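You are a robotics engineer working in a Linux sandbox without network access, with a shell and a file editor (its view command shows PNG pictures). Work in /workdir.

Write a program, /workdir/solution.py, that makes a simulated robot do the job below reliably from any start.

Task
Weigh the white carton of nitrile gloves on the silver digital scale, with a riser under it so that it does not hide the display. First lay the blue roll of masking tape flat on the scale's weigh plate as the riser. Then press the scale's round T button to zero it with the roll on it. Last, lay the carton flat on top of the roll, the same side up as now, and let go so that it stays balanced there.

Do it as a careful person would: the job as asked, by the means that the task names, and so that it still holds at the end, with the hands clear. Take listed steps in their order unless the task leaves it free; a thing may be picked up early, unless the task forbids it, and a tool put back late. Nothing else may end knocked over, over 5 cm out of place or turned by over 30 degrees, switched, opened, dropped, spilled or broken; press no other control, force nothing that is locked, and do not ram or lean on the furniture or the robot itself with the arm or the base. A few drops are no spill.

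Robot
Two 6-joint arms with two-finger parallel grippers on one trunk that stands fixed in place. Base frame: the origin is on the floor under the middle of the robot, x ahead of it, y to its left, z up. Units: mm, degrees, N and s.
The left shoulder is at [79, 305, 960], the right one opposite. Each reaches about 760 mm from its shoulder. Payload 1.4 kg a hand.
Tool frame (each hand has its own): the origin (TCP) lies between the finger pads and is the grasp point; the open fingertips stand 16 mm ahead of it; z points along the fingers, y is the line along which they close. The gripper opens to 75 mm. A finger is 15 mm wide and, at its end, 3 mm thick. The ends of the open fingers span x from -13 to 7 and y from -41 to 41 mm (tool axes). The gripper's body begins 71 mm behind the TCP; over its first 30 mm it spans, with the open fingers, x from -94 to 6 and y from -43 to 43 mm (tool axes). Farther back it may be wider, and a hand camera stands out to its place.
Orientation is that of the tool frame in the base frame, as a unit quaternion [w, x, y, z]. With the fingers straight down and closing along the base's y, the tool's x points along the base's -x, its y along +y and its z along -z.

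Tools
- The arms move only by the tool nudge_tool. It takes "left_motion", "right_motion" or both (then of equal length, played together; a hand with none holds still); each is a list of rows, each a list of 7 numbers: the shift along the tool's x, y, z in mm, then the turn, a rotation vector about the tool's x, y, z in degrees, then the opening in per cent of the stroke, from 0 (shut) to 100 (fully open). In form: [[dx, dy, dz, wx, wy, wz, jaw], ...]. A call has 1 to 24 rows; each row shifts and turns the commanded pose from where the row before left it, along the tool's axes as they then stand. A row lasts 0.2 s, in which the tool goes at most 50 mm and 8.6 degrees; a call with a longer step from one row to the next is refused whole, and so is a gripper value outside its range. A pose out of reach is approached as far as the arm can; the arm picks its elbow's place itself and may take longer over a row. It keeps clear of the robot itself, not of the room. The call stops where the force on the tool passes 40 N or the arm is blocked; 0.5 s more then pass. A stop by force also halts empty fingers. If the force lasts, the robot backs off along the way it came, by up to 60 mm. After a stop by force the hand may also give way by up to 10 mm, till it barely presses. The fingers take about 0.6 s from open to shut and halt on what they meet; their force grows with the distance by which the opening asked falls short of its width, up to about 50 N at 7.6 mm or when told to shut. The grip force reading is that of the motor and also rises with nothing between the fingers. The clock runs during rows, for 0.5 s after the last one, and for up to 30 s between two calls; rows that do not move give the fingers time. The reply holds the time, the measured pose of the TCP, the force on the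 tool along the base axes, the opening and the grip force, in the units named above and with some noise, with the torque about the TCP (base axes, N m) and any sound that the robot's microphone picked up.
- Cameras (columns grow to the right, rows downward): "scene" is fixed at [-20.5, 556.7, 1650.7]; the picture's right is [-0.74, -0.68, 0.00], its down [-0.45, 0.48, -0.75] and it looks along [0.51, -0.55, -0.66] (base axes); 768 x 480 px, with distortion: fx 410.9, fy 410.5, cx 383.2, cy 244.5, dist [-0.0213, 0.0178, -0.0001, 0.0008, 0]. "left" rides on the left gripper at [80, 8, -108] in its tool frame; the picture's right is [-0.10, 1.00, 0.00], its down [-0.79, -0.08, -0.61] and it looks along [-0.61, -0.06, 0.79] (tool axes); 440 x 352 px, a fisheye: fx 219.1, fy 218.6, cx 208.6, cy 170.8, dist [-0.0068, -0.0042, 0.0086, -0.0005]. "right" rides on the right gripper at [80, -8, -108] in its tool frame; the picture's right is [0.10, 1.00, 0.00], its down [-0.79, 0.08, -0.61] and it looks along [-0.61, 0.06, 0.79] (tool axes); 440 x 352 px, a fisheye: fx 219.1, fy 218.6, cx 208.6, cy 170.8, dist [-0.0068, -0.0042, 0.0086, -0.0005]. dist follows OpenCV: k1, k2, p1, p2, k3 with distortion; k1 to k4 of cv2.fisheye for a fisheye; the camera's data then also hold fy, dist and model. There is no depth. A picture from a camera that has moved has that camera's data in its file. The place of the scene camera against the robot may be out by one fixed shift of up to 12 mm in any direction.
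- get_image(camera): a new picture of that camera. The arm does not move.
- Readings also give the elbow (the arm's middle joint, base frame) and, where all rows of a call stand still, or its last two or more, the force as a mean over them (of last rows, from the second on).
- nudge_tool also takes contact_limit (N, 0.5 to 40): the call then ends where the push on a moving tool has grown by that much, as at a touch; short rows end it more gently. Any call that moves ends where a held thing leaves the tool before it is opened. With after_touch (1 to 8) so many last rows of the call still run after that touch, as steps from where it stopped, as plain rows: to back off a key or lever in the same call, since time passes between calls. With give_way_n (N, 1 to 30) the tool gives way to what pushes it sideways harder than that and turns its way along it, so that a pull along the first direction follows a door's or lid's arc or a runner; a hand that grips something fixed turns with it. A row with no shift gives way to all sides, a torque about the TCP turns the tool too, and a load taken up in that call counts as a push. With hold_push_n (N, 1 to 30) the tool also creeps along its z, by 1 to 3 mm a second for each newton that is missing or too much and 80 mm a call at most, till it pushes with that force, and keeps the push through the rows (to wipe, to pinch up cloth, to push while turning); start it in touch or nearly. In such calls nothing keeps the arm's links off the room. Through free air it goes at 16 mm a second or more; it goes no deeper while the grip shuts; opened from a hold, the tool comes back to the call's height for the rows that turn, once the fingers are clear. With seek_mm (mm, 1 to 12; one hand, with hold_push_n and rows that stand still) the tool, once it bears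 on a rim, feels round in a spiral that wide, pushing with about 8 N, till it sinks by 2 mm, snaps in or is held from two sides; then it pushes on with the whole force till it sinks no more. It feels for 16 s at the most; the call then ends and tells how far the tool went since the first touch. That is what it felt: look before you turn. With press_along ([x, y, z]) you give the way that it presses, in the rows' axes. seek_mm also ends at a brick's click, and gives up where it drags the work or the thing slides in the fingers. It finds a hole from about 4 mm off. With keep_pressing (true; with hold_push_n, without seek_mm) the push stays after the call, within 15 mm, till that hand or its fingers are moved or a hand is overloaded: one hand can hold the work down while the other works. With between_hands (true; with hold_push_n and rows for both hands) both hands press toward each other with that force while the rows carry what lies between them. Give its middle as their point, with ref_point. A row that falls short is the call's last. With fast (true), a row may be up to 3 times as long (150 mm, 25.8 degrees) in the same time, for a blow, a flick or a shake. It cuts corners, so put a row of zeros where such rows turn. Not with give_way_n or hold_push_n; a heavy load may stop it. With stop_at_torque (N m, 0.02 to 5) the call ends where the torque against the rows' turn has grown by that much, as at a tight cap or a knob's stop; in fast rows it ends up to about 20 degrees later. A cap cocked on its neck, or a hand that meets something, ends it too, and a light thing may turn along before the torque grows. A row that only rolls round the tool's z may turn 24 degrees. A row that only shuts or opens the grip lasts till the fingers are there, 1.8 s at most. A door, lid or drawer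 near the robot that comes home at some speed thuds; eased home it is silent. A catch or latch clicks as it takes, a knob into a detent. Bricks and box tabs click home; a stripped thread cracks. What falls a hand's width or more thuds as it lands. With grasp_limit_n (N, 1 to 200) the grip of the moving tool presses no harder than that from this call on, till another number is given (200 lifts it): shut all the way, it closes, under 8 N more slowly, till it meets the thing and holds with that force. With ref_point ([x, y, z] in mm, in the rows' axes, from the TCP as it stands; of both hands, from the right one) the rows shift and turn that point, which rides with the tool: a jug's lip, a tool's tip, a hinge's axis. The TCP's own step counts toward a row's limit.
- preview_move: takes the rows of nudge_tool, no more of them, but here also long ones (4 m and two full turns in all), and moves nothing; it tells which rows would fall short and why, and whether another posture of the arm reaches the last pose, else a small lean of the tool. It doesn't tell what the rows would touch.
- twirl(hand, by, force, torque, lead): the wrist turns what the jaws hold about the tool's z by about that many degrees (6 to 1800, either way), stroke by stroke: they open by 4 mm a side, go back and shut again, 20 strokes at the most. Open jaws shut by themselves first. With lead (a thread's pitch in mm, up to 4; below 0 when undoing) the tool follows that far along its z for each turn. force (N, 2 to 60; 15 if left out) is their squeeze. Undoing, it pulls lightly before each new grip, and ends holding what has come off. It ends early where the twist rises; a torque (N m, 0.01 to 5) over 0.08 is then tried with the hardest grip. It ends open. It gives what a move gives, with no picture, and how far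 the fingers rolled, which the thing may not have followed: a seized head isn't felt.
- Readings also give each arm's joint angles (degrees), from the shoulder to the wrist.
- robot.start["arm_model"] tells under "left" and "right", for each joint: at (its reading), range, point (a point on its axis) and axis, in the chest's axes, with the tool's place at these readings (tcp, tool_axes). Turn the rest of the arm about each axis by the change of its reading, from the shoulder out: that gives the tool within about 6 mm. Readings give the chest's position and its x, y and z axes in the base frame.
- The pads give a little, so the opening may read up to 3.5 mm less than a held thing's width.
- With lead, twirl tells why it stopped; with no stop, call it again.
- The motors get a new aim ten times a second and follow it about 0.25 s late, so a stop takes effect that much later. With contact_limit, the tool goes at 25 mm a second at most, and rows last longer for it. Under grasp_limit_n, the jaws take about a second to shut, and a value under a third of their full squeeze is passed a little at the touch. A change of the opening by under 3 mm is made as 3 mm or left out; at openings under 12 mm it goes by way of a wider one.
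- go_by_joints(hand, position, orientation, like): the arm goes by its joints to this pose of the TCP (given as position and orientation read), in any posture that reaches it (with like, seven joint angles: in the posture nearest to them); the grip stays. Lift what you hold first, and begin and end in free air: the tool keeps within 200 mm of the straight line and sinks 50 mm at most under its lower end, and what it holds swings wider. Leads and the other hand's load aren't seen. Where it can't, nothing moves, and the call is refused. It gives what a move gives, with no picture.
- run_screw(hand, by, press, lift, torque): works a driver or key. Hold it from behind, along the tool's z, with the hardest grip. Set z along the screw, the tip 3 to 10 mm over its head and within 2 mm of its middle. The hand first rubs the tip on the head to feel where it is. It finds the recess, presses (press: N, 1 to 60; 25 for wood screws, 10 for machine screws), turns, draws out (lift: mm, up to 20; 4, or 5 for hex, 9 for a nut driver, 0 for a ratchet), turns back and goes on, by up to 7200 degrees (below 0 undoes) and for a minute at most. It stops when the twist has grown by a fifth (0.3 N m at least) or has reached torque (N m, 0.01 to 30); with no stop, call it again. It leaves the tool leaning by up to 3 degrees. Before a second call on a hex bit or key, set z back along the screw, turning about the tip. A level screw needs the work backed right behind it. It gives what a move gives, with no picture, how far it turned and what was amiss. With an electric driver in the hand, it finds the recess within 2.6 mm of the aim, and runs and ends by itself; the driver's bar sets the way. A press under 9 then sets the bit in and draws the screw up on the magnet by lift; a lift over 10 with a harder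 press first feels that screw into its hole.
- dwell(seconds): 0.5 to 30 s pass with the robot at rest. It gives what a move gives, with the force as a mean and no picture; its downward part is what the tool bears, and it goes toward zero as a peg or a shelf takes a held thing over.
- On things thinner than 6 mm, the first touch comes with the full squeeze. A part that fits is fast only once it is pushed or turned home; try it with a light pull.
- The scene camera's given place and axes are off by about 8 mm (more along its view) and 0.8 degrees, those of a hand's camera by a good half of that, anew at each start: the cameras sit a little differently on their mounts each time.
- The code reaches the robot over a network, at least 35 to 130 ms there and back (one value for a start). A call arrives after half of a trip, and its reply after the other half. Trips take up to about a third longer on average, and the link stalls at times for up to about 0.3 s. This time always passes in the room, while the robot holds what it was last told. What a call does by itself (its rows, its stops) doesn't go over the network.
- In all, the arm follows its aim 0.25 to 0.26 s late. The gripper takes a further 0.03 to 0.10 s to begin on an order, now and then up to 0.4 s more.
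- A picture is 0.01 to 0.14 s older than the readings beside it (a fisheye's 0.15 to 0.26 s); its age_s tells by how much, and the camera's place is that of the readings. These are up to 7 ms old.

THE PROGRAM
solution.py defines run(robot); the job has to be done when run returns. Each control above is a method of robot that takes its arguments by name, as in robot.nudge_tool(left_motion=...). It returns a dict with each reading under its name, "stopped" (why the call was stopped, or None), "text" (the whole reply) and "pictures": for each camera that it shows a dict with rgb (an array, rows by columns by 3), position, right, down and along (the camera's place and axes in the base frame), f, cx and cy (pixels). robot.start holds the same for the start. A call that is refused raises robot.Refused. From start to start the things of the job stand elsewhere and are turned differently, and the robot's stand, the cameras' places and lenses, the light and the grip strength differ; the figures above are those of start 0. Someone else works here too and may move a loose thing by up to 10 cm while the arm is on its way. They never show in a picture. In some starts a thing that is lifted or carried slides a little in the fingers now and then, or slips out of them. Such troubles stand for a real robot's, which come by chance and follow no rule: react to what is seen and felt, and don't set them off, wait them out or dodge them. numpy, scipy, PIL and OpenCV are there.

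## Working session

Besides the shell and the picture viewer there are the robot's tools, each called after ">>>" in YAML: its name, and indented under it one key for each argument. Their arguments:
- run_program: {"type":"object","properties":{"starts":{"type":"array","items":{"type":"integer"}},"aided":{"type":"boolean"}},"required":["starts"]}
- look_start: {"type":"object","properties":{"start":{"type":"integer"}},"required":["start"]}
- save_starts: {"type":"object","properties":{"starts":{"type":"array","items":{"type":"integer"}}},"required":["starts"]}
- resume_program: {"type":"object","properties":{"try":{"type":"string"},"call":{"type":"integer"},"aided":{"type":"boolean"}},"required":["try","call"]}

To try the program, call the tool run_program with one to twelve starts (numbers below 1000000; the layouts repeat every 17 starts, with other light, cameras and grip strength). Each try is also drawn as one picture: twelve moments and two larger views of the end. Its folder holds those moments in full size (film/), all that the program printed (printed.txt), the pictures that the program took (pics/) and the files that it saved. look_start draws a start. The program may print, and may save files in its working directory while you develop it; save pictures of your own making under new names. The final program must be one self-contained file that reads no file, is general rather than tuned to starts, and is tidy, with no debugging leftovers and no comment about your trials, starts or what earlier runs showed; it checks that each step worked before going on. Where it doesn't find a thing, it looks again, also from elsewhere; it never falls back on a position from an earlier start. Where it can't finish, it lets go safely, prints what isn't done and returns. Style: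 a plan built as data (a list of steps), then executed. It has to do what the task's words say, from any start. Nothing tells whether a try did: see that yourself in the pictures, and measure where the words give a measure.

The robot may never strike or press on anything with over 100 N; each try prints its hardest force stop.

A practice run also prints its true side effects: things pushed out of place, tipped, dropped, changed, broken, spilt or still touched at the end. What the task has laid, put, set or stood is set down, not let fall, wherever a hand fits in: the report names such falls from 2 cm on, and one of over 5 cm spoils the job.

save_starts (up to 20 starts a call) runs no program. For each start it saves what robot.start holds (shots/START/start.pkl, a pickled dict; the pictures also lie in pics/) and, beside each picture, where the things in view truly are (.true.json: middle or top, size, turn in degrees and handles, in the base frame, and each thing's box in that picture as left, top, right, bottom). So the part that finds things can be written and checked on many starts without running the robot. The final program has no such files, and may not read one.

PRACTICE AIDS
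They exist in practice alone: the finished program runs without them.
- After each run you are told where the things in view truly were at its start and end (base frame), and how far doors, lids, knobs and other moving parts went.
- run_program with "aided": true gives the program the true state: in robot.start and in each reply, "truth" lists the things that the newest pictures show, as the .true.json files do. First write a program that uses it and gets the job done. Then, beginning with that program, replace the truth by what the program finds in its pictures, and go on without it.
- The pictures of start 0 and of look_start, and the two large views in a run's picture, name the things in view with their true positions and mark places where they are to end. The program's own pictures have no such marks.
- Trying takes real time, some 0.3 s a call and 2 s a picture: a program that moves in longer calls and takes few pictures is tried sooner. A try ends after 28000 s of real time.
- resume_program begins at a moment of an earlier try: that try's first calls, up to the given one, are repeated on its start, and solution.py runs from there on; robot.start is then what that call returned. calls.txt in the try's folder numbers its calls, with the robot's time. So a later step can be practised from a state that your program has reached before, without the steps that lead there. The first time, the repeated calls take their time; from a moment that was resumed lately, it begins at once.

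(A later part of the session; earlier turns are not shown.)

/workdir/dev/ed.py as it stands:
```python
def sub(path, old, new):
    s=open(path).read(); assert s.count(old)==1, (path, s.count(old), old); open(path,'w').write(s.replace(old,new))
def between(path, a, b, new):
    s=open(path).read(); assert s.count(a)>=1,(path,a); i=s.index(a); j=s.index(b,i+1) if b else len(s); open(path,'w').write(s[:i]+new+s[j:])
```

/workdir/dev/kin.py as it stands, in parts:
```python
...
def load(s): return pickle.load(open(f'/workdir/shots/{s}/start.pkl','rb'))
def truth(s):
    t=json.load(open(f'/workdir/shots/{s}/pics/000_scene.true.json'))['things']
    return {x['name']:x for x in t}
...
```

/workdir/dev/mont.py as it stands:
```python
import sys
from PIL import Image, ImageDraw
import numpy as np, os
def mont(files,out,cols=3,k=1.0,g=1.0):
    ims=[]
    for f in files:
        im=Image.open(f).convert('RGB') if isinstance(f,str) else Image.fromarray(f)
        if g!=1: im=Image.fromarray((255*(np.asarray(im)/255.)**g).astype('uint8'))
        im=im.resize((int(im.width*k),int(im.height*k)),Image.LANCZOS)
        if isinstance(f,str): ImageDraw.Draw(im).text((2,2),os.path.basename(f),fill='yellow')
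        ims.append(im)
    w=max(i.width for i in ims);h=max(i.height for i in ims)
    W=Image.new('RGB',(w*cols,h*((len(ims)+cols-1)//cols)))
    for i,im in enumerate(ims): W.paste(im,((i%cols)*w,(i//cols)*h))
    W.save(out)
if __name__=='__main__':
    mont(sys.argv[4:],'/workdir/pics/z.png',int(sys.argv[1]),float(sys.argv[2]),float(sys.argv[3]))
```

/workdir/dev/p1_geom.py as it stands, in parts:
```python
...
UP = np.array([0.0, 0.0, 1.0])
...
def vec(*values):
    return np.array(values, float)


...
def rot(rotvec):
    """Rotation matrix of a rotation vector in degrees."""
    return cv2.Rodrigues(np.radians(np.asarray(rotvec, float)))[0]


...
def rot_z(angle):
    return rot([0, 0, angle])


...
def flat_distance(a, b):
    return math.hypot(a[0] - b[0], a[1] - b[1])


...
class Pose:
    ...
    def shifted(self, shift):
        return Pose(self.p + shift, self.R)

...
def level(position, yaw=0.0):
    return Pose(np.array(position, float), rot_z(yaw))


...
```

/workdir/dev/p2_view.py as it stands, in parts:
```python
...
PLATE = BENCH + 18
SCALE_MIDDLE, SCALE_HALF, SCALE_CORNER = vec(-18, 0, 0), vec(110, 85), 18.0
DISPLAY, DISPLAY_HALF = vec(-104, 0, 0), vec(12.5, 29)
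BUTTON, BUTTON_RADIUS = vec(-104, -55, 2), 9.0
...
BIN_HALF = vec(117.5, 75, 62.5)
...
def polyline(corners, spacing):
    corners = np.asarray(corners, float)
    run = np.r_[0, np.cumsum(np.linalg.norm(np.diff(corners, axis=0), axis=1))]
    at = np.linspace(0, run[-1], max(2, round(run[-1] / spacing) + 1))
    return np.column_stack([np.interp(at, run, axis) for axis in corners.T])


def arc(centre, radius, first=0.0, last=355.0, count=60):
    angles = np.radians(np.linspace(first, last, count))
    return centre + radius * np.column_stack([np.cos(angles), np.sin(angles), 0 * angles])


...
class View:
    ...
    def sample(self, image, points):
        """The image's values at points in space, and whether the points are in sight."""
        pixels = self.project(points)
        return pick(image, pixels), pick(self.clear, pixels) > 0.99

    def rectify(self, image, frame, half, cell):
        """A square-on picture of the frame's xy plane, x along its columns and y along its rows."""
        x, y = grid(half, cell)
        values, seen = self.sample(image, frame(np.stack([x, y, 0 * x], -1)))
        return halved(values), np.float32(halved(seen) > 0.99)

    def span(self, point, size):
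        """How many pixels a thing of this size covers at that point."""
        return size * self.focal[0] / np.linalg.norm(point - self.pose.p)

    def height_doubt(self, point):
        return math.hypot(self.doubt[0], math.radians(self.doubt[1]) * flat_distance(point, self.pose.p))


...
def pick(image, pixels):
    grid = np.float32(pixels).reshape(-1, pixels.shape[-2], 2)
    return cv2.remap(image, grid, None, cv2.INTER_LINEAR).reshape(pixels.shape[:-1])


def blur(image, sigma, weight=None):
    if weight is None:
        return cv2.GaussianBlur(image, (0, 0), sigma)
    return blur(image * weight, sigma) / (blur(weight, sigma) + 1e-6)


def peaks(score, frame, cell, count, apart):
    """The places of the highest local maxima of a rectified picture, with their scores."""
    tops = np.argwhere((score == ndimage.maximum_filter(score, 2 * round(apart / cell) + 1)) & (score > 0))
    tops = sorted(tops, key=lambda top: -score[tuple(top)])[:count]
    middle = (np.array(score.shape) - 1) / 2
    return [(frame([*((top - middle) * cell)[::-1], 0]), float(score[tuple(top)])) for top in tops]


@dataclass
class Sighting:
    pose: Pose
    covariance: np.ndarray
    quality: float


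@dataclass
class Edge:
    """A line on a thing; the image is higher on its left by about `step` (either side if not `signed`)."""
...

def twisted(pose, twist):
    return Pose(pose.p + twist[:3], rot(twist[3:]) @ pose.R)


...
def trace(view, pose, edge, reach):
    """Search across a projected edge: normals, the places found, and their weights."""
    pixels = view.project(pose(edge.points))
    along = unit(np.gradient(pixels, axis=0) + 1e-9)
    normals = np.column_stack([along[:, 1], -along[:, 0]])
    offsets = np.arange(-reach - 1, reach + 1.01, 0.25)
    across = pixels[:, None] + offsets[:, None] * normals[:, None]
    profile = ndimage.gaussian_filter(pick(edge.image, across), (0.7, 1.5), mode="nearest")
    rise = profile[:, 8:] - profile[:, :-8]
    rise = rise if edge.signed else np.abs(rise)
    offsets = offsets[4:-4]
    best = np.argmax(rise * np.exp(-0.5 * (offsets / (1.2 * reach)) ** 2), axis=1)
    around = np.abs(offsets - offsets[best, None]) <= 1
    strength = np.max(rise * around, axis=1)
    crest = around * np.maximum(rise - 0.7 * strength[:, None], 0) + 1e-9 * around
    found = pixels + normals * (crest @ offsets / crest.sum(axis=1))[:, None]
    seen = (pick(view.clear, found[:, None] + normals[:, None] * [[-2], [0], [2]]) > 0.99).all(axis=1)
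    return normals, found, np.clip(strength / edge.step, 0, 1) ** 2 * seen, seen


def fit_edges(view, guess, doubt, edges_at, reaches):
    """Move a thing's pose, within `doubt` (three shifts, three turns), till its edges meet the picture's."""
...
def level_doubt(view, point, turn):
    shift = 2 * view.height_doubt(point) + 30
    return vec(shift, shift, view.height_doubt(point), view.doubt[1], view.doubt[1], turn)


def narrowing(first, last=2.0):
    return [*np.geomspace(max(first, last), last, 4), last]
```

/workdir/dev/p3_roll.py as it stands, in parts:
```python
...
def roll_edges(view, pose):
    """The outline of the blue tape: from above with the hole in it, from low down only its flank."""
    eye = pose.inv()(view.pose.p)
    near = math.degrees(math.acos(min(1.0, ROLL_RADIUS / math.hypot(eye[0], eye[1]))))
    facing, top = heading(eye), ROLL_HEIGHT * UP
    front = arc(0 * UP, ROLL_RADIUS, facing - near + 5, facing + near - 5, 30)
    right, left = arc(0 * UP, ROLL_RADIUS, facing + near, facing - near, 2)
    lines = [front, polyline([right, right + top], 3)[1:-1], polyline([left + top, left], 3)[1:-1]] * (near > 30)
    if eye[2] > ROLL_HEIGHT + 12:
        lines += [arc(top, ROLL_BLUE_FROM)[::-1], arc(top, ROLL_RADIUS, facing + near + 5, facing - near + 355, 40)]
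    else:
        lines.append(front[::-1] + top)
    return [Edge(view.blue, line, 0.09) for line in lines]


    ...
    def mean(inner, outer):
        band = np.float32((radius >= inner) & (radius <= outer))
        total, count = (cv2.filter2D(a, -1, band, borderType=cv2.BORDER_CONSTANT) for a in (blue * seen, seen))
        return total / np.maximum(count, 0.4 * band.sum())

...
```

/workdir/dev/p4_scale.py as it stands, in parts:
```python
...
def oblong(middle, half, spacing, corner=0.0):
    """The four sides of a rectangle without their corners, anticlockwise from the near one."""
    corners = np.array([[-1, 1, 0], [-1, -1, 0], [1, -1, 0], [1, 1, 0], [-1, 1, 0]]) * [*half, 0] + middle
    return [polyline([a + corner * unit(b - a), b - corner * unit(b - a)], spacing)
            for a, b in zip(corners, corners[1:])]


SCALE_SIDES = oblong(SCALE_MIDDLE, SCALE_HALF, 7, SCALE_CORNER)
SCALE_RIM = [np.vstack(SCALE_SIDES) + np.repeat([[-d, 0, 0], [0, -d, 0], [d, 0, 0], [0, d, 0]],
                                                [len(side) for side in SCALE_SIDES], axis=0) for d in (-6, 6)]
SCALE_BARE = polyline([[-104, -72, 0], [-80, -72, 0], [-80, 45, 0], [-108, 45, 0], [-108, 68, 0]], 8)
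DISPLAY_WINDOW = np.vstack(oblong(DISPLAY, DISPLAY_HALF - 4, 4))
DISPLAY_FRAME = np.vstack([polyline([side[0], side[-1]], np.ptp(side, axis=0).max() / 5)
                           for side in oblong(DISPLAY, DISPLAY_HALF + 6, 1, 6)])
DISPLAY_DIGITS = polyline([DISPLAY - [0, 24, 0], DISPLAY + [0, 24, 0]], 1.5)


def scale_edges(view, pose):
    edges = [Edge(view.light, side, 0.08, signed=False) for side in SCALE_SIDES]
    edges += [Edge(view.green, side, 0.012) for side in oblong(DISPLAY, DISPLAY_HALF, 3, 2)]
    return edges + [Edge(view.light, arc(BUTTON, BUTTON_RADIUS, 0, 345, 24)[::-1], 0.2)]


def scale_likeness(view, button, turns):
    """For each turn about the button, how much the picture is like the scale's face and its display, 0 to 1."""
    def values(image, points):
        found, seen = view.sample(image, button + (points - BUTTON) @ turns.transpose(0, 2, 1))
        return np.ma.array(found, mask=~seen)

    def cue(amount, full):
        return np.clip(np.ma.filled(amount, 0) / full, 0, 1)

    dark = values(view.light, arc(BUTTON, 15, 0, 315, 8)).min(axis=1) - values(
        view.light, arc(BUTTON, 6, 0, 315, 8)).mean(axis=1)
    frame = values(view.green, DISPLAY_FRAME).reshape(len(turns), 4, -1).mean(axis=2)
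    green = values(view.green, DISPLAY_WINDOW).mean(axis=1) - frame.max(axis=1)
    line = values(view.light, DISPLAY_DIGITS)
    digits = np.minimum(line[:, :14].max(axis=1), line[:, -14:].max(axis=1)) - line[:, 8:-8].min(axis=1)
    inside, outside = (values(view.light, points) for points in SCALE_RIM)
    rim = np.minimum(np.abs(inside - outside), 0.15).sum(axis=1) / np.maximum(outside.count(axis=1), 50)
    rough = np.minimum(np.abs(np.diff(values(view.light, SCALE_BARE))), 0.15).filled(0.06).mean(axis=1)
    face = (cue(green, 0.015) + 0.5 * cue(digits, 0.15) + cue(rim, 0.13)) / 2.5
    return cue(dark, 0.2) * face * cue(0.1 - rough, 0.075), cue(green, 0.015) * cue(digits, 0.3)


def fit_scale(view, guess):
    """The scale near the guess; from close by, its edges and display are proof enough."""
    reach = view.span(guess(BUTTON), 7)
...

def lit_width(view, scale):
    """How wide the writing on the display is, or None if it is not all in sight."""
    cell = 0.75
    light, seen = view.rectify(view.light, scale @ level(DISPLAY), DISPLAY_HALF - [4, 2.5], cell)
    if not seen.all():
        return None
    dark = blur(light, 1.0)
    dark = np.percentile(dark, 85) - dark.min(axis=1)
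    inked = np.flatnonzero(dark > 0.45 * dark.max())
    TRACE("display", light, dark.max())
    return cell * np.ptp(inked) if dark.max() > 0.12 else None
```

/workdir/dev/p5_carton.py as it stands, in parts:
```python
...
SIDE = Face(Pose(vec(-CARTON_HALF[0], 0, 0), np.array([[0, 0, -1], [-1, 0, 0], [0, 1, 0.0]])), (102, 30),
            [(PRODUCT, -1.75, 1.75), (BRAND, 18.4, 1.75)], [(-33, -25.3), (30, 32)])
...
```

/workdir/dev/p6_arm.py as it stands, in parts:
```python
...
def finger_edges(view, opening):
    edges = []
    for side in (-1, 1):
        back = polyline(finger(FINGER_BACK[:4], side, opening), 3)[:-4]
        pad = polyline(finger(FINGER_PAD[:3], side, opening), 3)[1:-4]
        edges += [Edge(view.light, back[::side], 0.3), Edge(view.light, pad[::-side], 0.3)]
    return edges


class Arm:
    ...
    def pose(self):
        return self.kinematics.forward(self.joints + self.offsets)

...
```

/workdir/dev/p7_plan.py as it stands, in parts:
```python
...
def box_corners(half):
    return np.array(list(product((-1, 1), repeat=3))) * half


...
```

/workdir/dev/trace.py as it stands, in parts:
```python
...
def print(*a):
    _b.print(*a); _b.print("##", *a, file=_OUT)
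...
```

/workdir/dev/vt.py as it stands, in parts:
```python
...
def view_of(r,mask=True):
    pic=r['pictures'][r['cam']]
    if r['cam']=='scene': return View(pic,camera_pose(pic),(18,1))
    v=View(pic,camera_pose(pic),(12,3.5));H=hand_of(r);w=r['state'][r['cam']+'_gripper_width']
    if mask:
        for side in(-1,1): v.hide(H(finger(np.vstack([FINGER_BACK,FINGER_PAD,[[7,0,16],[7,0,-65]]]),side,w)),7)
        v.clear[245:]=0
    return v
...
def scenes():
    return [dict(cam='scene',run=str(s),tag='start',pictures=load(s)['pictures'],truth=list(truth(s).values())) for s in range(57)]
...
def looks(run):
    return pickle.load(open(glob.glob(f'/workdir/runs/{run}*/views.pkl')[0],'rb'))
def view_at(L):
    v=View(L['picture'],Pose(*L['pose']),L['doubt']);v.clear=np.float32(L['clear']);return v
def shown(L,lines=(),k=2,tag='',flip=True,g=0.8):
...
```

View /workdir/pics/z.png

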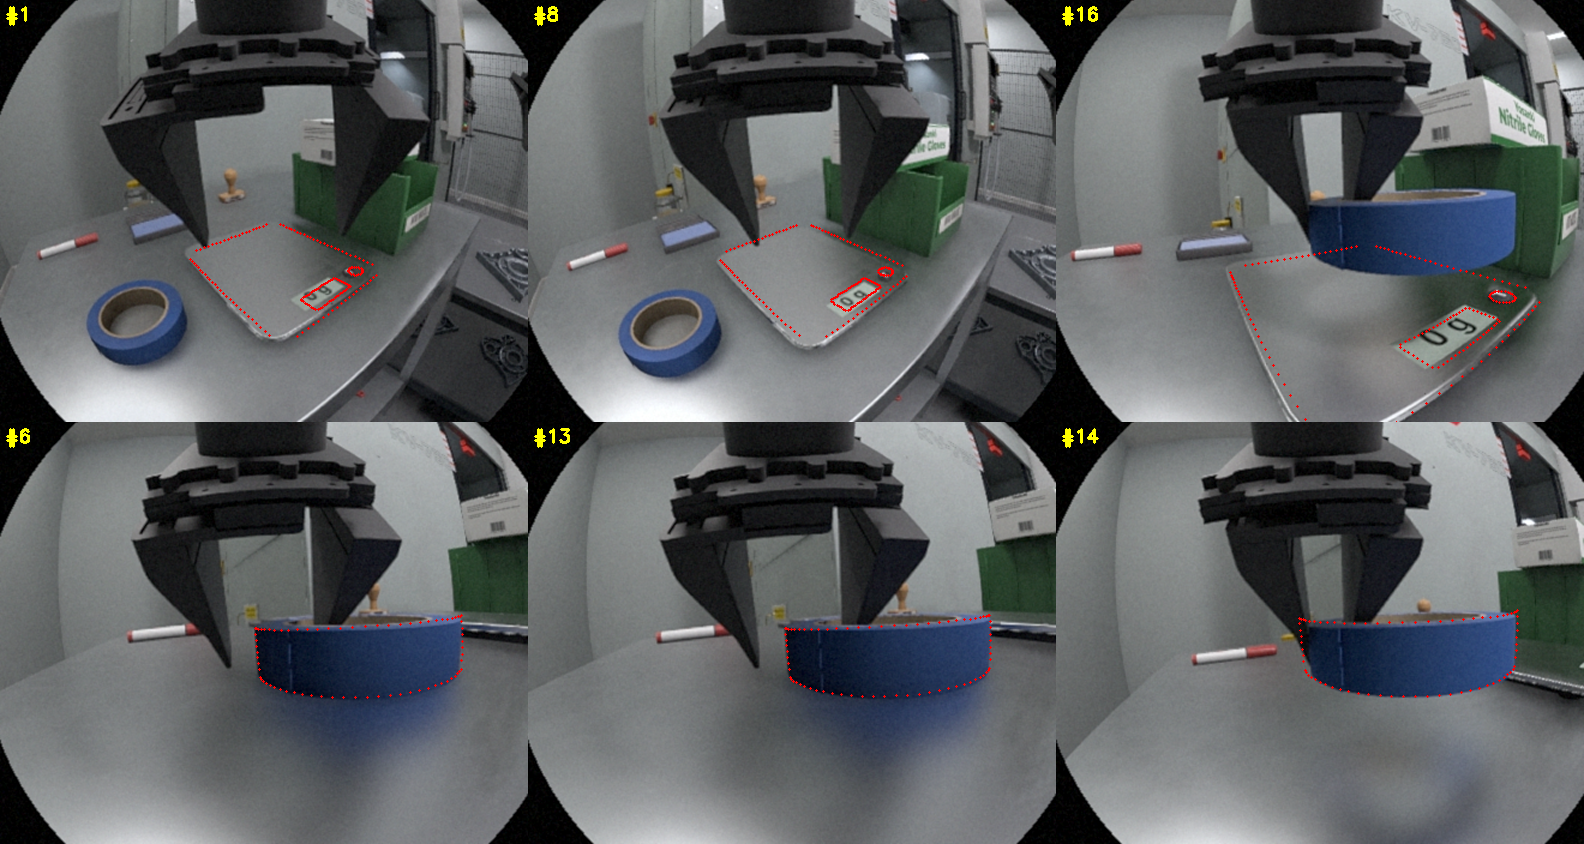

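```bash
cd /workdir/dev; cp p4_scale.py old_p4.txt; cp p2_view.py old_p2.txt; python3 - <<'EOF'
from ed import *
between('p2_view.py','@dataclass\nclass Edge:','def twisted','''@dataclass
class Edge:
    """A line on a thing. Across it one of the images changes by about 1: upward to its left, if `signed`."""
    images: list
    points: np.ndarray
    signed: bool = True


''')
sub('p2_view.py','''    profile = ndimage.gaussian_filter(pick(edge.image, across), (0.7, 1.5), mode="nearest")
    rise = profile[:, 8:] - profile[:, :-8]
    rise = rise if edge.signed else np.abs(rise)
''','''    profiles = ndimage.gaussian_filter([pick(image, across) for image in edge.images], (0, 0.7, 1.5), mode="nearest")
    rises = profiles[..., 8:] - profiles[..., :-8]
    rise = rises.max(axis=0) if edge.signed else np.linalg.norm(rises, axis=0)
''')
sub('p2_view.py',"np.clip(strength / edge.step, 0, 1)","np.clip(strength, 0, 1)")
sub('p3_roll.py',"return [Edge(view.blue, line, 0.09) for line in lines]","return [Edge([view.blue / 0.09], line) for line in lines]")
sub('p6_arm.py',"edges += [Edge(view.light, back[::side], 0.3), Edge(view.light, pad[::-side], 0.3)]","edges += [Edge([view.light / 0.3], line) for line in (back[::side], pad[::-side])]")
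between('p4_scale.py','SCALE_SIDES = ','def lit_width','''SCALE_SIDES = oblong(SCALE_MIDDLE, SCALE_HALF, 7, SCALE_CORNER)
DISPLAY_SIDES = oblong(DISPLAY, DISPLAY_HALF, 3, 2)
BUTTON_RIM = arc(BUTTON, BUTTON_RADIUS, 0, 345, 24)[::-1]


def scale_edges(view, pose):
    tint = [view.light / 0.12, view.green / 0.015]
    return [*(Edge([view.light / 0.08], side, signed=False) for side in SCALE_SIDES),
            *(Edge(tint, side, signed=False) for side in DISPLAY_SIDES), Edge([view.light / 0.2], BUTTON_RIM)]


def edge_directions(view, frame, half, cell):
    """A square-on picture of the edges as complex numbers: twice their angle, and a length up to 1."""
    slopes = []
    for image in (view.light / 0.02, view.green / 0.004):
        flat, seen = view.rectify(image, frame, half, cell)
        down, across = np.gradient(blur(flat, 0.9, seen))
        slopes.append((across + 1j * down) * cv2.erode(seen, np.ones((3, 3))))
    return np.sum(np.square(slopes), axis=0) / (np.sum(np.abs(slopes) ** 2, axis=0) + 1)


def scale_stencil(turn, cell, reach):
    """The edge directions that the scale shows about its display, after this turn and change of size."""
    stencil = np.zeros((2 * reach + 1, 2 * reach + 1), complex)
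    for lines, share in ((SCALE_SIDES, 0.4), (DISPLAY_SIDES, 0.45), ([BUTTON_RIM], 0.15)):
        for line in lines:
            places = (line - DISPLAY) @ turn.T @ [1, 1j, 0] / cell
            along = np.gradient(places)
            rows, columns = (np.round(part).astype(int) + reach for part in (places.imag, places.real))
            inside = np.abs(places) < reach
            np.add.at(stencil, (rows[inside], columns[inside]),
                      (-share / sum(map(len, lines)) * (along / np.abs(along)) ** 2)[inside])
    return stencil


def scale_guesses(view, expected, half):
    cell, reach = 2.5, 60
    frame = level(expected(DISPLAY))
    field = edge_directions(view, frame, vec(*half) + cell * reach, cell)
    spread = min(0.15, view.height_doubt(frame.p) / abs(view.pose.p[2] - PLATE))
    sizes = 1 + np.arange(-round(spread / 0.04), round(spread / 0.04) + 1) * 0.05
    tries = list(product(range(-40, 41, 4), sizes))
    field = cv2.GaussianBlur(np.float32(np.dstack([field.real, field.imag])), (0, 0), 0.7)
    scores = []
    for yaw, size in tries:
        stencil = scale_stencil(size * rot_z(yaw), cell, reach)
        scores.append(cv2.matchTemplate(field, np.float32(np.dstack([stencil.real, stencil.imag])), cv2.TM_CCORR))
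    best = np.argmax(scores, axis=0)
    for place, value in peaks(np.max(scores, axis=0), frame, cell, 4, 12):
        column, row = np.round((place - frame.p)[:2] / cell + (np.array(best.shape[::-1]) - 1) / 2).astype(int)
        yaw, size = tries[best[row, column]]
        yield level(view.pose.p + (place - view.pose.p) / size - rot_z(yaw) @ DISPLAY, yaw), value


def fit_scale(view, guess):
    reach = view.span(guess(BUTTON), 6)
    return fit_edges(view, guess, level_doubt(view, guess.p, 6), scale_edges, narrowing(reach))


def find_scale(view, expected, half):
    """The scale within `half` of its expected pose, or None."""
    found = [fit_scale(view, guess) for guess, _ in scale_guesses(view, expected, half)]
    return max((s for s in found if s.quality > 0.3), key=lambda s: s.quality, default=None)


''')
EOF
cat > scaletest.py <<'EOF'
from vt import *
from multiprocessing import Pool
import json,re
cv2.setNumThreads(1)
def pan(start):
    for s in range(start%17,57,17):
        for t in truth(s).values():
            if t['name']=='digital scale': return vec(*t['centre'][:2],958)+[18,0,0]
            if 'tare' in t['name']: return vec(*t['centre'][:2],958)+[104,55,0]
    return {8:None}.get(start%17)
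def cases():
    C=[]
    for r in scenes(): C.append(('scene'+r['run'],r,pan(int(r['run']))))
    for d in sorted(glob.glob('/workdir/runs/0[12][0-9]_start*/trace.txt')):
        run=d.split('/')[-2];Ls=looks(run+'/');cur=None
        for line in open(d):
            m=re.match(r'  look #(\d+)',line)
            if m: cur=int(m[1])
            elif 'found scale' in line and cur is not None: C.append((run[1:3]+'_'+run[9:]+'#%d'%cur,Ls[cur],pan(int(run[9:]))));cur=None
            elif line.startswith(' t'): cur=None
    return C
def view_for(c):
    n,r,p=c
    if n.startswith('scene'): return view_of(r),level([620,0,958]),(300,560)
    return view_at(r),level((p if p is not None else vec(560,0,958))+[12,-15,0]),(120,120)
def digits(v,sc):
    light,seen=v.rectify(v.light,sc@level(DISPLAY),DISPLAY_HALF-[3,2],1.5)
    if seen.mean()<.7: return -1
    return float(np.percentile(light[seen>0],85)-np.percentile(light[seen>0],3))
def one(c):
    v,e,h=view_for(c);t=time.time();out=[]
    for g,val in scale_guesses(v,e,h):
        f=fit_scale(v,g);out.append((round(val,2),round(f.quality,2),round(digits(v,f.pose),2),None if c[2] is None else round(flat_distance(f.pose(DISPLAY),c[2]+DISPLAY)),round(f.pose.yaw)))
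    return c[0],round(time.time()-t,1),out
if __name__=='__main__':
    with Pool(2) as p: R=p.map(one,cases())
    pickle.dump(R,open('/tmp/R.pkl','wb'))
EOF
time timeout 550 python3 scaletest.py; python3 - <<'EOF'
import pickle,numpy as np
R=pickle.load(open('/tmp/R.pkl','rb'))
for kind in ('scene','hand'):
    S=[r for r in R if r[0].startswith('scene')==(kind=='scene')]
    good=lambda o:o[3] is not None and o[3]<45 and abs(o[4])<7
    print(kind,len(S),'time',np.mean([r[1] for r in S]))
    T=[]
    for n,t,out in S:
        if out[0][3] is None: print(n,out[:2]);continue
        if not good(out[0]): print(n,out)
        else: T.append(out[0][:3])
    F=[o[:3] for n,t,out in S for o in out if o[3] is not None and o[3]>45]
    print('true',np.percentile(T,[0,5,50],axis=0).round(2).tolist(),'false',np.percentile(F,[50,95,100],axis=0).round(2).tolist())
EOF
```

```text
Traceback (most recent call last):
  File "/workdir/dev/scaletest.py", line 36, in <module>
    with Pool(2) as p: R=p.map(one,cases())
                                   ~~~~~^^
  File "/workdir/dev/scaletest.py", line 15, in cases
    run=d.split('/')[-2];Ls=looks(run+'/');cur=None
                            ~~~~~^^^^^^^^^
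  File "/workdir/dev/vt.py", line 33, in looks
    return pickle.load(open(glob.glob(f'/workdir/runs/{run}*/views.pkl')[0],'rb'))
                            ~~~~~~~~~~~~~~~~~~~~~~~~~~~~~~~~~~~~~~~~~~~~^^^
IndexError: list index out of range

real	0m0.790s
user	0m0.704s
sys	0m0.180s
Traceback (most recent call last):
  File "<stdin>", line 2, in <module>
FileNotFoundError: [Errno 2] No such file or directory: '/tmp/R.pkl'
```

```bash
cd /workdir/dev; sed -i "s#Ls=looks(run+'/')#Ls=looks(run)#" scaletest.py; sed -i "s#glob.glob(f'/workdir/runs/{run}\*/views.pkl')\[0\]#f'/workdir/runs/{run}/views.pkl'#" vt.py; cat > scalerep.py <<'EOF'
import pickle,numpy as np
R=pickle.load(open('/tmp/R.pkl','rb'))
for kind in ('scene','hand'):
    S=[r for r in R if r[0].startswith('scene')==(kind=='scene')]
    good=lambda o:o[3] is not None and o[3]<45 and abs(o[4])<7
    print(kind,len(S),'time',np.mean([r[1] for r in S]))
    T=[]
    for n,t,out in S:
        if out[0][3] is None: print(n,out[:2]);continue
        if not good(out[0]): print(n,out)
        else: T.append(out[0][:3])
    F=[o[:3] for n,t,out in S for o in out if o[3] is not None and o[3]>45]
    print('true',np.percentile(T,[0,5,50],axis=0).round(2).tolist(),'false',np.percentile(F,[50,95,100],axis=0).round(2).tolist())
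EOF
time timeout 550 python3 scaletest.py; python3 scalerep.py
```

```text
scene 57 time 1.587719298245614
scene2 [(0.42, 0.46, 1.04, 218, -4), (0.38, 0.37, 0.83, 242, 9), (0.37, 0.43, 0.71, 199, -2), (0.36, 0.41, 0.2, 488, 1)]
scene36 [(0.43, 0.59, 1.04, 208, 0), (0.4, 0.44, 0.88, 209, 4), (0.37, 0.44, 0.96, 262, 2), (0.37, 0.38, 0.19, 40, 3)]
scene38 [(0.43, 0.5, 0.62, 409, 0), (0.41, 0.69, 0.19, 17, 0), (0.35, 0.62, 1.16, 255, 0), (0.33, 0.47, 0.89, 281, 0)]
scene42 [(0.38, 0.52, 0.52, 463, -1), (0.35, 0.58, 0.04, 318, -3), (0.35, 0.57, 0.8, 595, -1), (0.34, 0.36, 0.12, 237, 0)]
scene52 [(0.41, 0.5, 0.12, 321, -23), (0.4, 0.76, 0.58, 12, -1), (0.35, 0.55, 0.25, 358, -2), (0.34, 0.3, 0.44, 318, 0)]
true [[0.45, 0.67, 0.24], [0.54, 0.76, 0.35], [0.6, 0.88, 0.6]] false [[0.37, 0.47, 0.65], [0.43, 0.6, 1.23], [0.46, 0.65, 1.75]]
hand 92 time 0.6
20_23#1 [(0.57, 0.87, 0.93, 19, 7), (0.34, 0.43, 0.94, 97, 22), (0.29, 0.36, 0.21, 30, 3), (0.25, 0.19, 0.21, 60, 14)]
20_23#7 [(0.47, 0.68, 1.0, 28, 7), (0.28, 0.27, 0.59, 35, 13), (0.28, 0.39, 0.81, 63, -14), (0.27, 0.35, 1.6, 53, 9)]
20_23#8 [(0.48, 0.66, 1.39, 28, 7), (0.27, 0.31, 1.62, 51, 9), (0.24, 0.15, 0.15, 112, 38), (0.24, 0.17, 0.17, 81, 44)]
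true [[0.41, 0.57, 0.54], [0.44, 0.64, 0.58], [0.56, 0.75, 0.92]] false [[0.29, 0.34, 0.3], [0.34, 0.47, 1.15], [0.38, 0.54, 1.62]]
real	1m18.004s
user	2m20.000s
sys	0m5.910s
```

```bash
cd /workdir/dev; python3 - <<'EOF'
import pickle,numpy as np
R=pickle.load(open('/tmp/R.pkl','rb'))
for kind in ('scene','hand'):
    S=[r for r in R if r[0].startswith('scene')==(kind=='scene')]
    print(kind,sorted(round(max([o[0]*o[1] for o in out if o[3]<45 and abs(o[4])<9]+[0]),2) for n,t,out in S)[:9],sorted(round(o[0]*o[1],2) for n,t,out in S for o in out if o[3]>45)[-6:])
EOF
cd ../runs; grep -v "learn\|^ grip [0-9]\|fingers [lr]" 020_start19/trace.txt | cut -c1-130 | awk '/^  look/{printf "%s", $2; next} {print}' | sed 's/  */ /g' | sed -n '136,232p'
```

```text
scene [0, 0, 0.14, 0.28, 0.3, 0.3, 0.42, 0.43, 0.43] [0.24, 0.24, 0.24, 0.25, 0.25, 0.26]
hand [0.26, 0.29, 0.29, 0.29, 0.31, 0.31, 0.31, 0.31, 0.32] [0.16, 0.16, 0.16, 0.16, 0.17, 0.17]
 offset [-3.18 0.88 0.41]
 width [np.float64(30.0), np.float64(30.0)] click
STEP lay the carton on the roll real 251
 grip plan left [2.46 97.11 0]
 t164 r [301 -397 1130] err [-1.8 -1 1.5] [-0.3 -0.3 -0.4] sl13 w0.0 
 t172 l [409 -148 1098] err [0.5 0.7 1.4] [0.3 -0.1 0] sl31 w75.0 
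#37 found carton [597.3 -292.1 1108.3] [-0.5 0.3 -23.1] q0.98
 t180 l [220 95 1130] err [1.7 0.2 0.8] [-0.1 -0.3 0.2] sl18 w75.0 
 t187 l [546 -126 1099] err [-2.1 -1.3 -2.5] [-0 0.3 -0] sl31 w75.0 
#38 found carton [595.9 -294.9 1096.6] [-0.1 0.6 -21.2] q0.99
 t189 l [539 -131 1098] err [0.8 -1.2 -5.3] [0.3 0.4 -0.1] sl30 w75.0 
 t190 l [539 -131 1098] err [-0.3 -0.7 0.4] [-0.2 -0.3 -0.2] sl30 w75.0 
 t193 l [623 -153 1098] err [-1 0.3 3.3] [-0.6 -0.5 0.1] sl24 w75.0 
 t194 l [624 -161 1098] err [1 1.6 1.4] [-0 -0.1 0.1] sl18 w75.0 
#39 found carton [589 -298.8 1099] [0.1 0.2 -22.1] q0.98
 miss [5.74 5.76 0.39]
 t197 l [622 -176 1098] err [-1.8 -1 -0.2] [0.1 -0.1 0.1] sl11 w75.0 
#40 found carton [590.1 -298.3 1098.4] [-0 0.1 -21.9] q0.98
 miss [-2.28 -1.84 -0.64]
 t201 l [626 -192 1098] err [-1.9 1.4 -2.2] [-0.1 0.2 -0.3] sl-1 w75.0 
#41 found carton [595.7 -302.1 1100.5] [-0 0 -22.2] q0.98
 miss [-7.93 5.36 -4.56]
 t204 l [632 -196 1098] err [-7.4 5 -5] [0.1 0.1 -0] sl-9 w75.0 
#42 found carton [598.1 -303.4 1098.8] [-0 0 -22.1] q0.98
 miss [-9.23 5.89 -5.55]
 t206 l [634 -197 1098] err [-9.1 6.4 -1.8] [0.2 0.1 -0.1] sl-10 w75.0 
#43 found carton [598.9 -303.1 1100.1] [0.1 0 -22] q0.98
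 miss [-9.75 6 -3.7]
 t208 l [638 -214 1099] err [-18.1 12.3 -6.8] [-0.8 -0.9 -0.1] sl-23 w75.0 
#44 found carton [596.8 -302.6 1097.8] [0 -0 -22.3] q0.98
 miss [-16.12 11.98 -5.48]
 t211 l [636 -214 1098] err [-19 12.1 -1.1] [-0.4 -0.2 -0.2] sl-21 w75.0 
#45 found carton [598 -302.7 1097.9] [0.1 -0 -22.5] q0.98
 miss [-20.56 12.32 -0.95]
 t213 l [637 -214 1098] err [-18.2 13.1 -6.1] [-0.3 -0.3 0] sl-23 w75.0 
#46 found carton [600.3 -301.3 1097.3] [0.1 0 -22.3] q0.98
 miss [-20.34 11.53 -5.42]
## While trying to lay the carton on the roll: the fingers did not get around the carton's end.
## This has not worked yet: lay the carton on the roll.
 t217 l [619 -201 1093] err [0 0 0] [0 0 0] sl1 w75.0 relax 
 t224 l [611 -157 1092] err [1.8 -1.6 -8.2] [0.4 0.5 0.1] sl30 w75.0 
 t226 l [499 -113 1091] err [0 -1.7 -4.3] [0.2 0.3 0.1] sl30 w75.0 
STEP lay the carton on the roll real 347
 grip plan right [-1.33 92.37 0]
 t233 l [301 398 1130] err [-0.9 0.5 0.1] [0.3 -0.5 0.2] sl18 w75.0 
 t238 r [300 -200 1130] err [0.6 1.2 -2.8] [0.3 0.5 0.3] sl13 w75.0 
 t244 r [495 -120 1098] err [-1.6 1.1 1.7] [0.2 0.1 0.3] sl17 w75.0 
#47 found carton [631.3 -275.9 1103] [-0.8 1.4 -21.8] q0.98
 t247 r [570 -116 1099] err [-2.5 -0.5 0.1] [-0.1 -0.2 -0.6] sl23 w75.0 
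#48 found carton [625.8 -280.4 1099.2] [0.2 1.1 -22] q0.99
 t249 r [566 -118 1099] err [0.9 0.1 -5] [-0.4 0.5 -0.2] sl24 w75.0 
 t250 r [566 -118 1099] err [0.2 -0.6 -0.6] [-0.3 0.4 0.2] sl24 w75.0 
 t252 r [638 -136 1099] err [-0.1 -0.2 1.2] [-0.3 0.2 0] sl25 w75.0 
 t253 r [641 -145 1099] err [-0.5 0.1 -0.7] [0.2 -0.4 -0.2] sl25 w75.0 
#49 found carton [621.5 -279.2 1098.7] [0.3 0.3 -22.4] q0.98
 miss [3.07 -0.86 -1.48]
 t254 r [642 -155 1098] err [0.6 1.4 -2.3] [-0 0.5 0.1] sl25 w75.0 
#50 found carton [621.2 -278.9 1098.2] [0.1 0.3 -22.8] q0.98
 miss [0.5 1.57 -2.67]
 t256 r [637 -141 1098] err [-0.9 -0.4 3.8] [0.5 -0.4 0.3] sl25 w75.0 
 t257 r [643 -155 1098] err [0.6 -0.3 -4.3] [-0.2 0.5 -0] sl25 w75.0 
#51 found carton [621.8 -278.4 1097.9] [-0 0.3 -22.8] q0.98
 miss [0.26 -0.7 -4.27]
 t259 r [638 -141 1098] err [0.2 0.3 -1.5] [-0 0.2 -0] sl25 w75.0 
 t260 r [643 -155 1098] err [-0.2 0.1 0.8] [-0 -0.1 0] sl25 w75.0 
#52 found carton [621.7 -278.6 1098.1] [0.1 0.3 -22.8] q0.98
 miss [0.1 0.4 0.66]
 t262 r [650 -174 1098] err [0.3 -0.2 -0.5] [-0.2 0.3 0] sl25 w75.0 
#53 found carton [621.6 -277.7 1097.8] [0.2 0.2 -23] q0.98
 miss [0.18 -0.88 -0.37]
 t265 r [657 -192 1098] err [0.3 6.3 -0.9] [-0.1 0.1 1.1] sl25 w75.0 
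#54 found carton [621.5 -277.4 1098] [0.1 0.3 -22.8] q0.98
 miss [1.07 6.16 -1.19]
 t266 r [656 -192 1098] err [0.3 5.2 -0.3] [0.4 -0.2 0.9] sl26 w75.0 
#55 found carton [621 -277.8 1097.6] [0.2 0.3 -22.8] q0.98
 miss [0.96 5.84 0]
 t268 r [656 -192 1098] err [0.3 5.2 -0.1] [0.2 0 1.1] sl26 w75.0 
#56 found carton [621.1 -278.1 1097.8] [0 0.2 -22.9] q0.98
 miss [0.45 5.82 -0.24]
#57 held carton [623.3 -277.7 1096.6] moved [2.1 0.2 -0.9] [0.7 0.7 1.2] q0.98 w 64.0
 t272 r [656 -187 1097] err [-0.1 -0.5 0.8] [-0.1 -0.1 0] sl26 w64.0 
 t275 r [656 -188 1136] err [-2.1 -7.2 2] [0.4 -0.3 -1.6] sl24 w64.0 
#58 held carton [616.5 -284.3 1137.2] moved [-0 -0 -0] [0 0 -0] q0.98 w 64.0
 t280 r [526 20 1136] err [-1.9 0.4 0.5] [-0.1 0 -0.1] sl24 w64.0 
#59 held carton [528.9 -76.6 1136.6] moved [0 0 -0.1] [0 0.1 -0] q0.98 w 64.0
 found roll [596.4 -42.7 957.2] [0.3 -0.6 -0] q0.97
## While trying to lay the carton on the roll: the right hand cannot bring the carton to the roll.
## This has not worked yet: lay the carton on the roll.
 t284 r [524 20 1136] err [-0 -0 1] [-0.3 0.2 0] sl24 w64.0 
 t292 r [656 -188 1136] err [0.5 -9.4 -0] [0.3 -0.5 -1.2] sl24 w64.0 
 t294 r [656 -188 1136] err [0.8 -1.1 -0.8] [0 -0 -0.4] sl24 w64.0 
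 t296 r [656 -188 1108] err [-0.1 0.7 0.2] [0.2 -0.3 -0.1] sl24 w64.0 
 t300 r [656 -188 1095] err [-0.5 1.7 5.1] [-0.4 -0.2 0.2] sl24 w64.0 
 t302 r [655 -187 1100] err [0 0 0] [0 0 0] sl24 w64.0 relax 
 t306 r [638 -139 1099] err [0.3 -0.8 -0.6] [0.2 -0.2 0.1] sl23 w75.0 
 t308 r [535 -98 1097] err [1.8 -0 -2.3] [0 0.4 0.2] sl19 w75.0 
STEP lay the carton on the roll real 465
```

```bash
cd /workdir/dev; python3 - <<'EOF'
from vt import *
A=looks('020_start19');B=looks('020_start20')
import re
def idx(run):
    out=[];cur=None
    for l in open(f'/workdir/runs/{run}/trace.txt'):
        m=re.match(r'  look #(\d+)',l)
        if m: cur=int(m[1])
        elif 'found carton' in l and cur is not None: out.append(cur)
    return out
b=idx('020_start20');print(b)
def up(L,k,tag):
    im=shown(L,k=k,flip=False);R=Pose(*L['pose']).R
    d=-R[2,:2]  # world down in image
    n=int(np.round(np.degrees(np.arctan2(d[0],d[1]))/90))%4
    im=np.ascontiguousarray(np.rot90(im,-n if n%2==0 else n+2));cv2.putText(im,tag,(5,20),0,.6,(255,255,0),2);return im
ims=[up(A[i],1.2,'19 #%d'%i) for i in (37,38,47)]+[up(B[i],1.2,'20 #%d'%i) for i in b[:3]]+[up(A[i],1.2,'19 #%d'%i) for i in (52,59)]
mont(ims,'/workdir/pics/z.png',4)
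EOF
```

```text
[17, 18, 19, 20, 21, 22, 27]
```

View /workdir/pics/z.png

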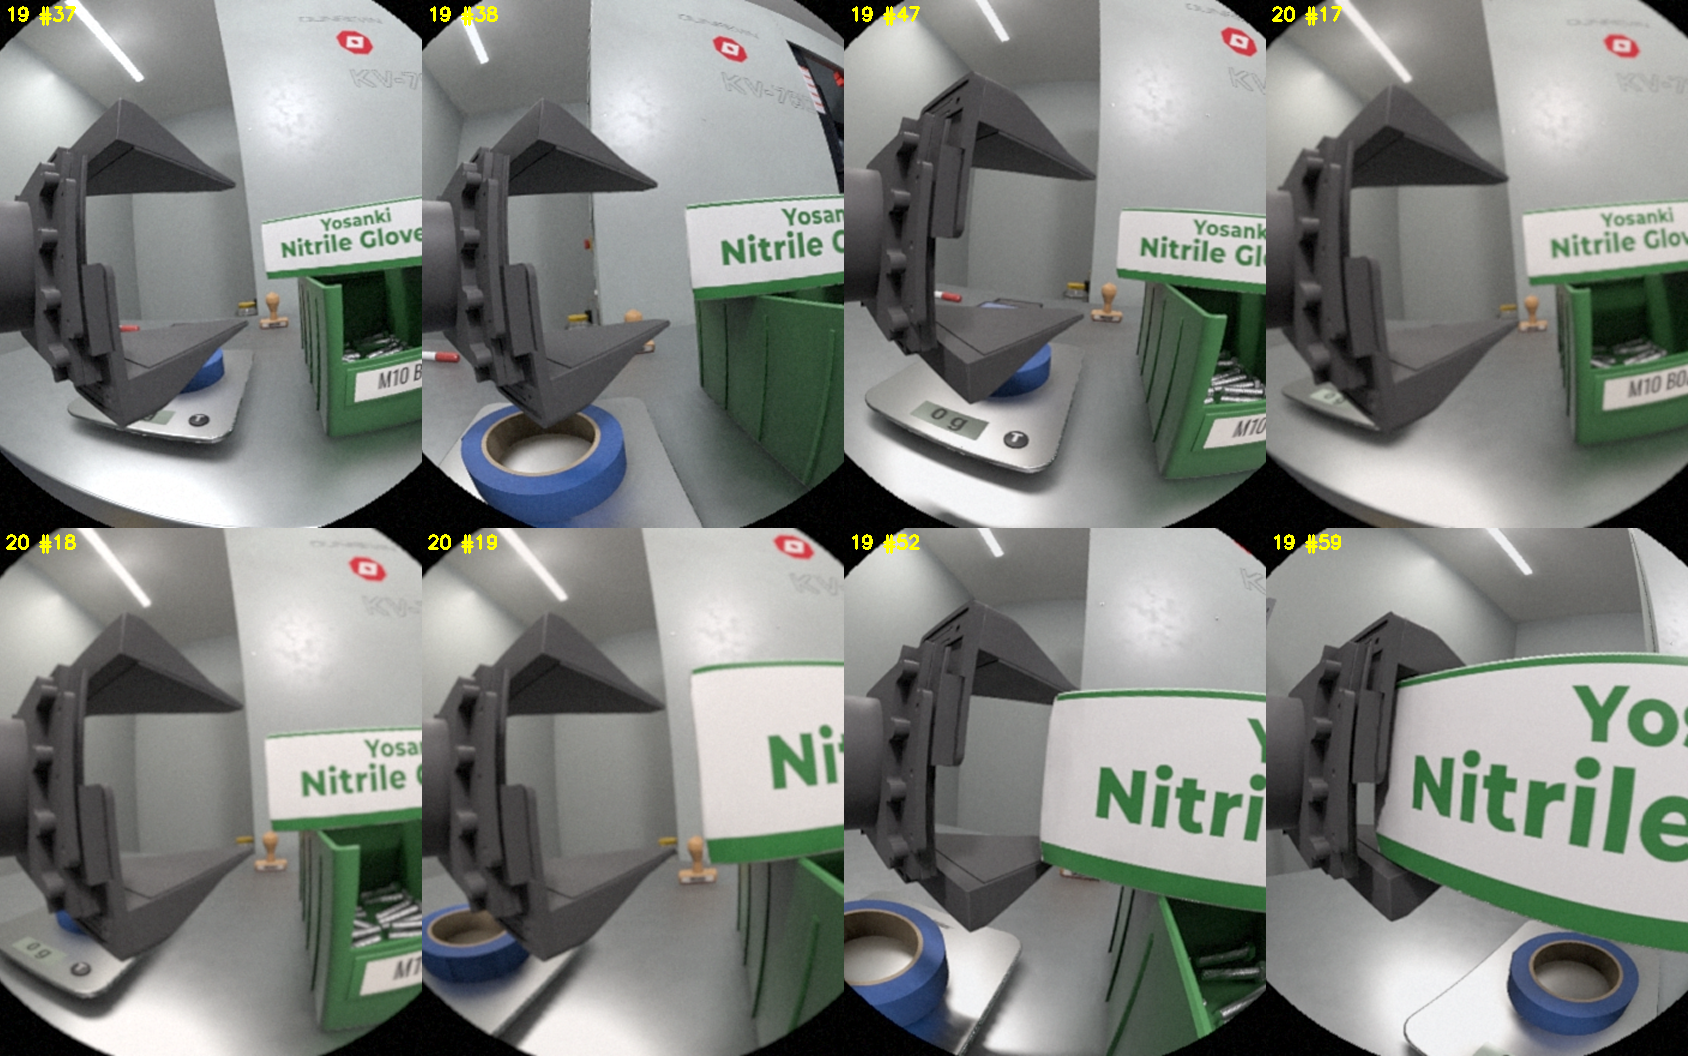

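```bash
cd /workdir/dev; cat >> vt.py <<'EOF'
import re
def found_idx(run,what='found carton'):
    out=[];cur=None
    for l in open(f'/workdir/runs/{run}/trace.txt'):
        m=re.match(r'  look #(\d+)',l)
        if m: cur=int(m[1])
        elif l.startswith(' t'): cur=None
        elif what in l and cur is not None:
            n=re.findall(r'-?[\d.]+',l)
            out.append((cur,Pose(vec(*map(float,n[:3])),rot(list(map(float,n[3:6])))) if len(n)>5 else None))
    return out
def up(L,lines=(),k=1.2,tag='',crop=None):
    im=shown(L,lines,k=k,flip=False);R=Pose(*L['pose']).R
    d=-R[2,:2];n=int(np.round(np.degrees(np.arctan2(d[0],d[1]))/90))%4
    im=np.rot90(im,-n if n%2==0 else n+2)
    if crop: h,w=im.shape[:2];im=im[int(crop[1]*h):int(crop[3]*h),int(crop[0]*w):int(crop[2]*w)]
    im=np.ascontiguousarray(im);cv2.putText(im,tag,(5,20),0,.6,(255,255,0),2);return im
def box_lines(pose,half,sp=6):
    C=box_corners(half);return [pose(polyline([a,b],sp)) for i,a in enumerate(C) for b in C[:i] if (a!=b).sum()==1]
EOF
python3 - <<'EOF'
from vt import *
ims=[]
for run,ks in (('020_start20',(0,1,2)),('020_start21',(0,))):
    Ls=looks(run);F=found_idx(run)
    for k in ks:
        i,c=F[k];ims.append(up(Ls[i],box_lines(c.shifted(-95.5*(c.R@UP)),BIN_HALF),3,run[-2:]+'#%d'%i,(.58,.38,1,1)))
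mont(ims,'/workdir/pics/z.png',4)
EOF
```

```text
(no output)
```

View /workdir/pics/z.png

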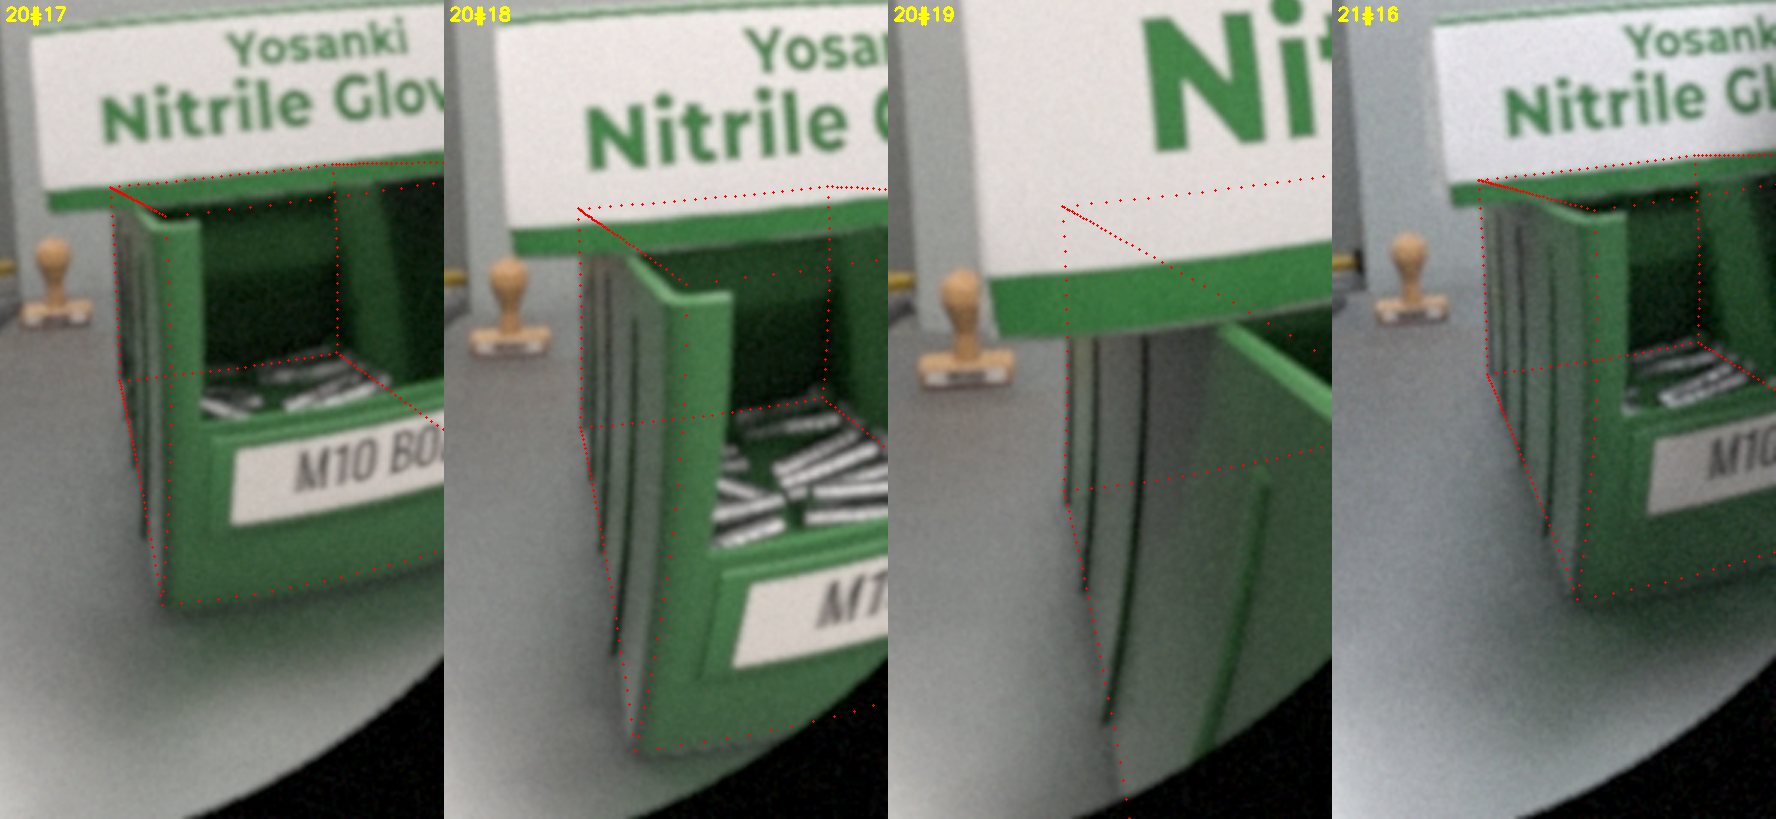

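```bash
cd /workdir/dev; python3 - <<'EOF'
from vt import *
ims=[]
def rect(L,frame,half,k=3):
    v=view_at(L);v.clear[:]=1;rgb=np.asarray(L['picture']['rgb'],np.float32)
    x,y=np.meshgrid(np.arange(-half[0]*k,half[0]*k+1)/k,np.arange(half[1]*k,-half[1]*k-1,-1)/k)
    im=np.dstack([v.sample(rgb[...,c].copy(),frame(np.stack([x,y,0*x],-1)))[0] for c in range(3)])
    im=(255*(im/255)**.7).astype('uint8').copy()
    for gx in range(-100,101,10):
        for gy in range(-100,101,10):
            if abs(gx)<=half[0] and abs(gy)<=half[1]: cv2.circle(im,((gx+half[0])*k,(half[1]-gy)*k),2 if gx%50==0 and gy%50==0 else 1,(255,0,0),-1)
    return im
for run,ks in (('020_start20',(0,1)),('020_start24',(0,))):
    Ls=looks(run);F=found_idx(run)
    for k in ks:
        i,c=F[k];b=c.shifted(-95.5*(c.R@UP))
        ims.append(rect(Ls[i],b@Pose(vec(-117.5,0,0),SIDE.frame.R),(95,75)))
for run,ks in (('020_start20',(0,1)),('020_start24',(0,))):
    Ls=looks(run);F=found_idx(run)
    for k in ks:
        i,c=F[k]
        ims.append(rect(Ls[i],c@Pose(vec(-61,50,0),SIDE.frame.R),(95,45)))
ims=[np.pad(i,((0,451-i.shape[0]),(0,0),(0,0))) for i in ims]
mont(ims,'/workdir/pics/z.png',3)
EOF
```

```text
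(no output)
```

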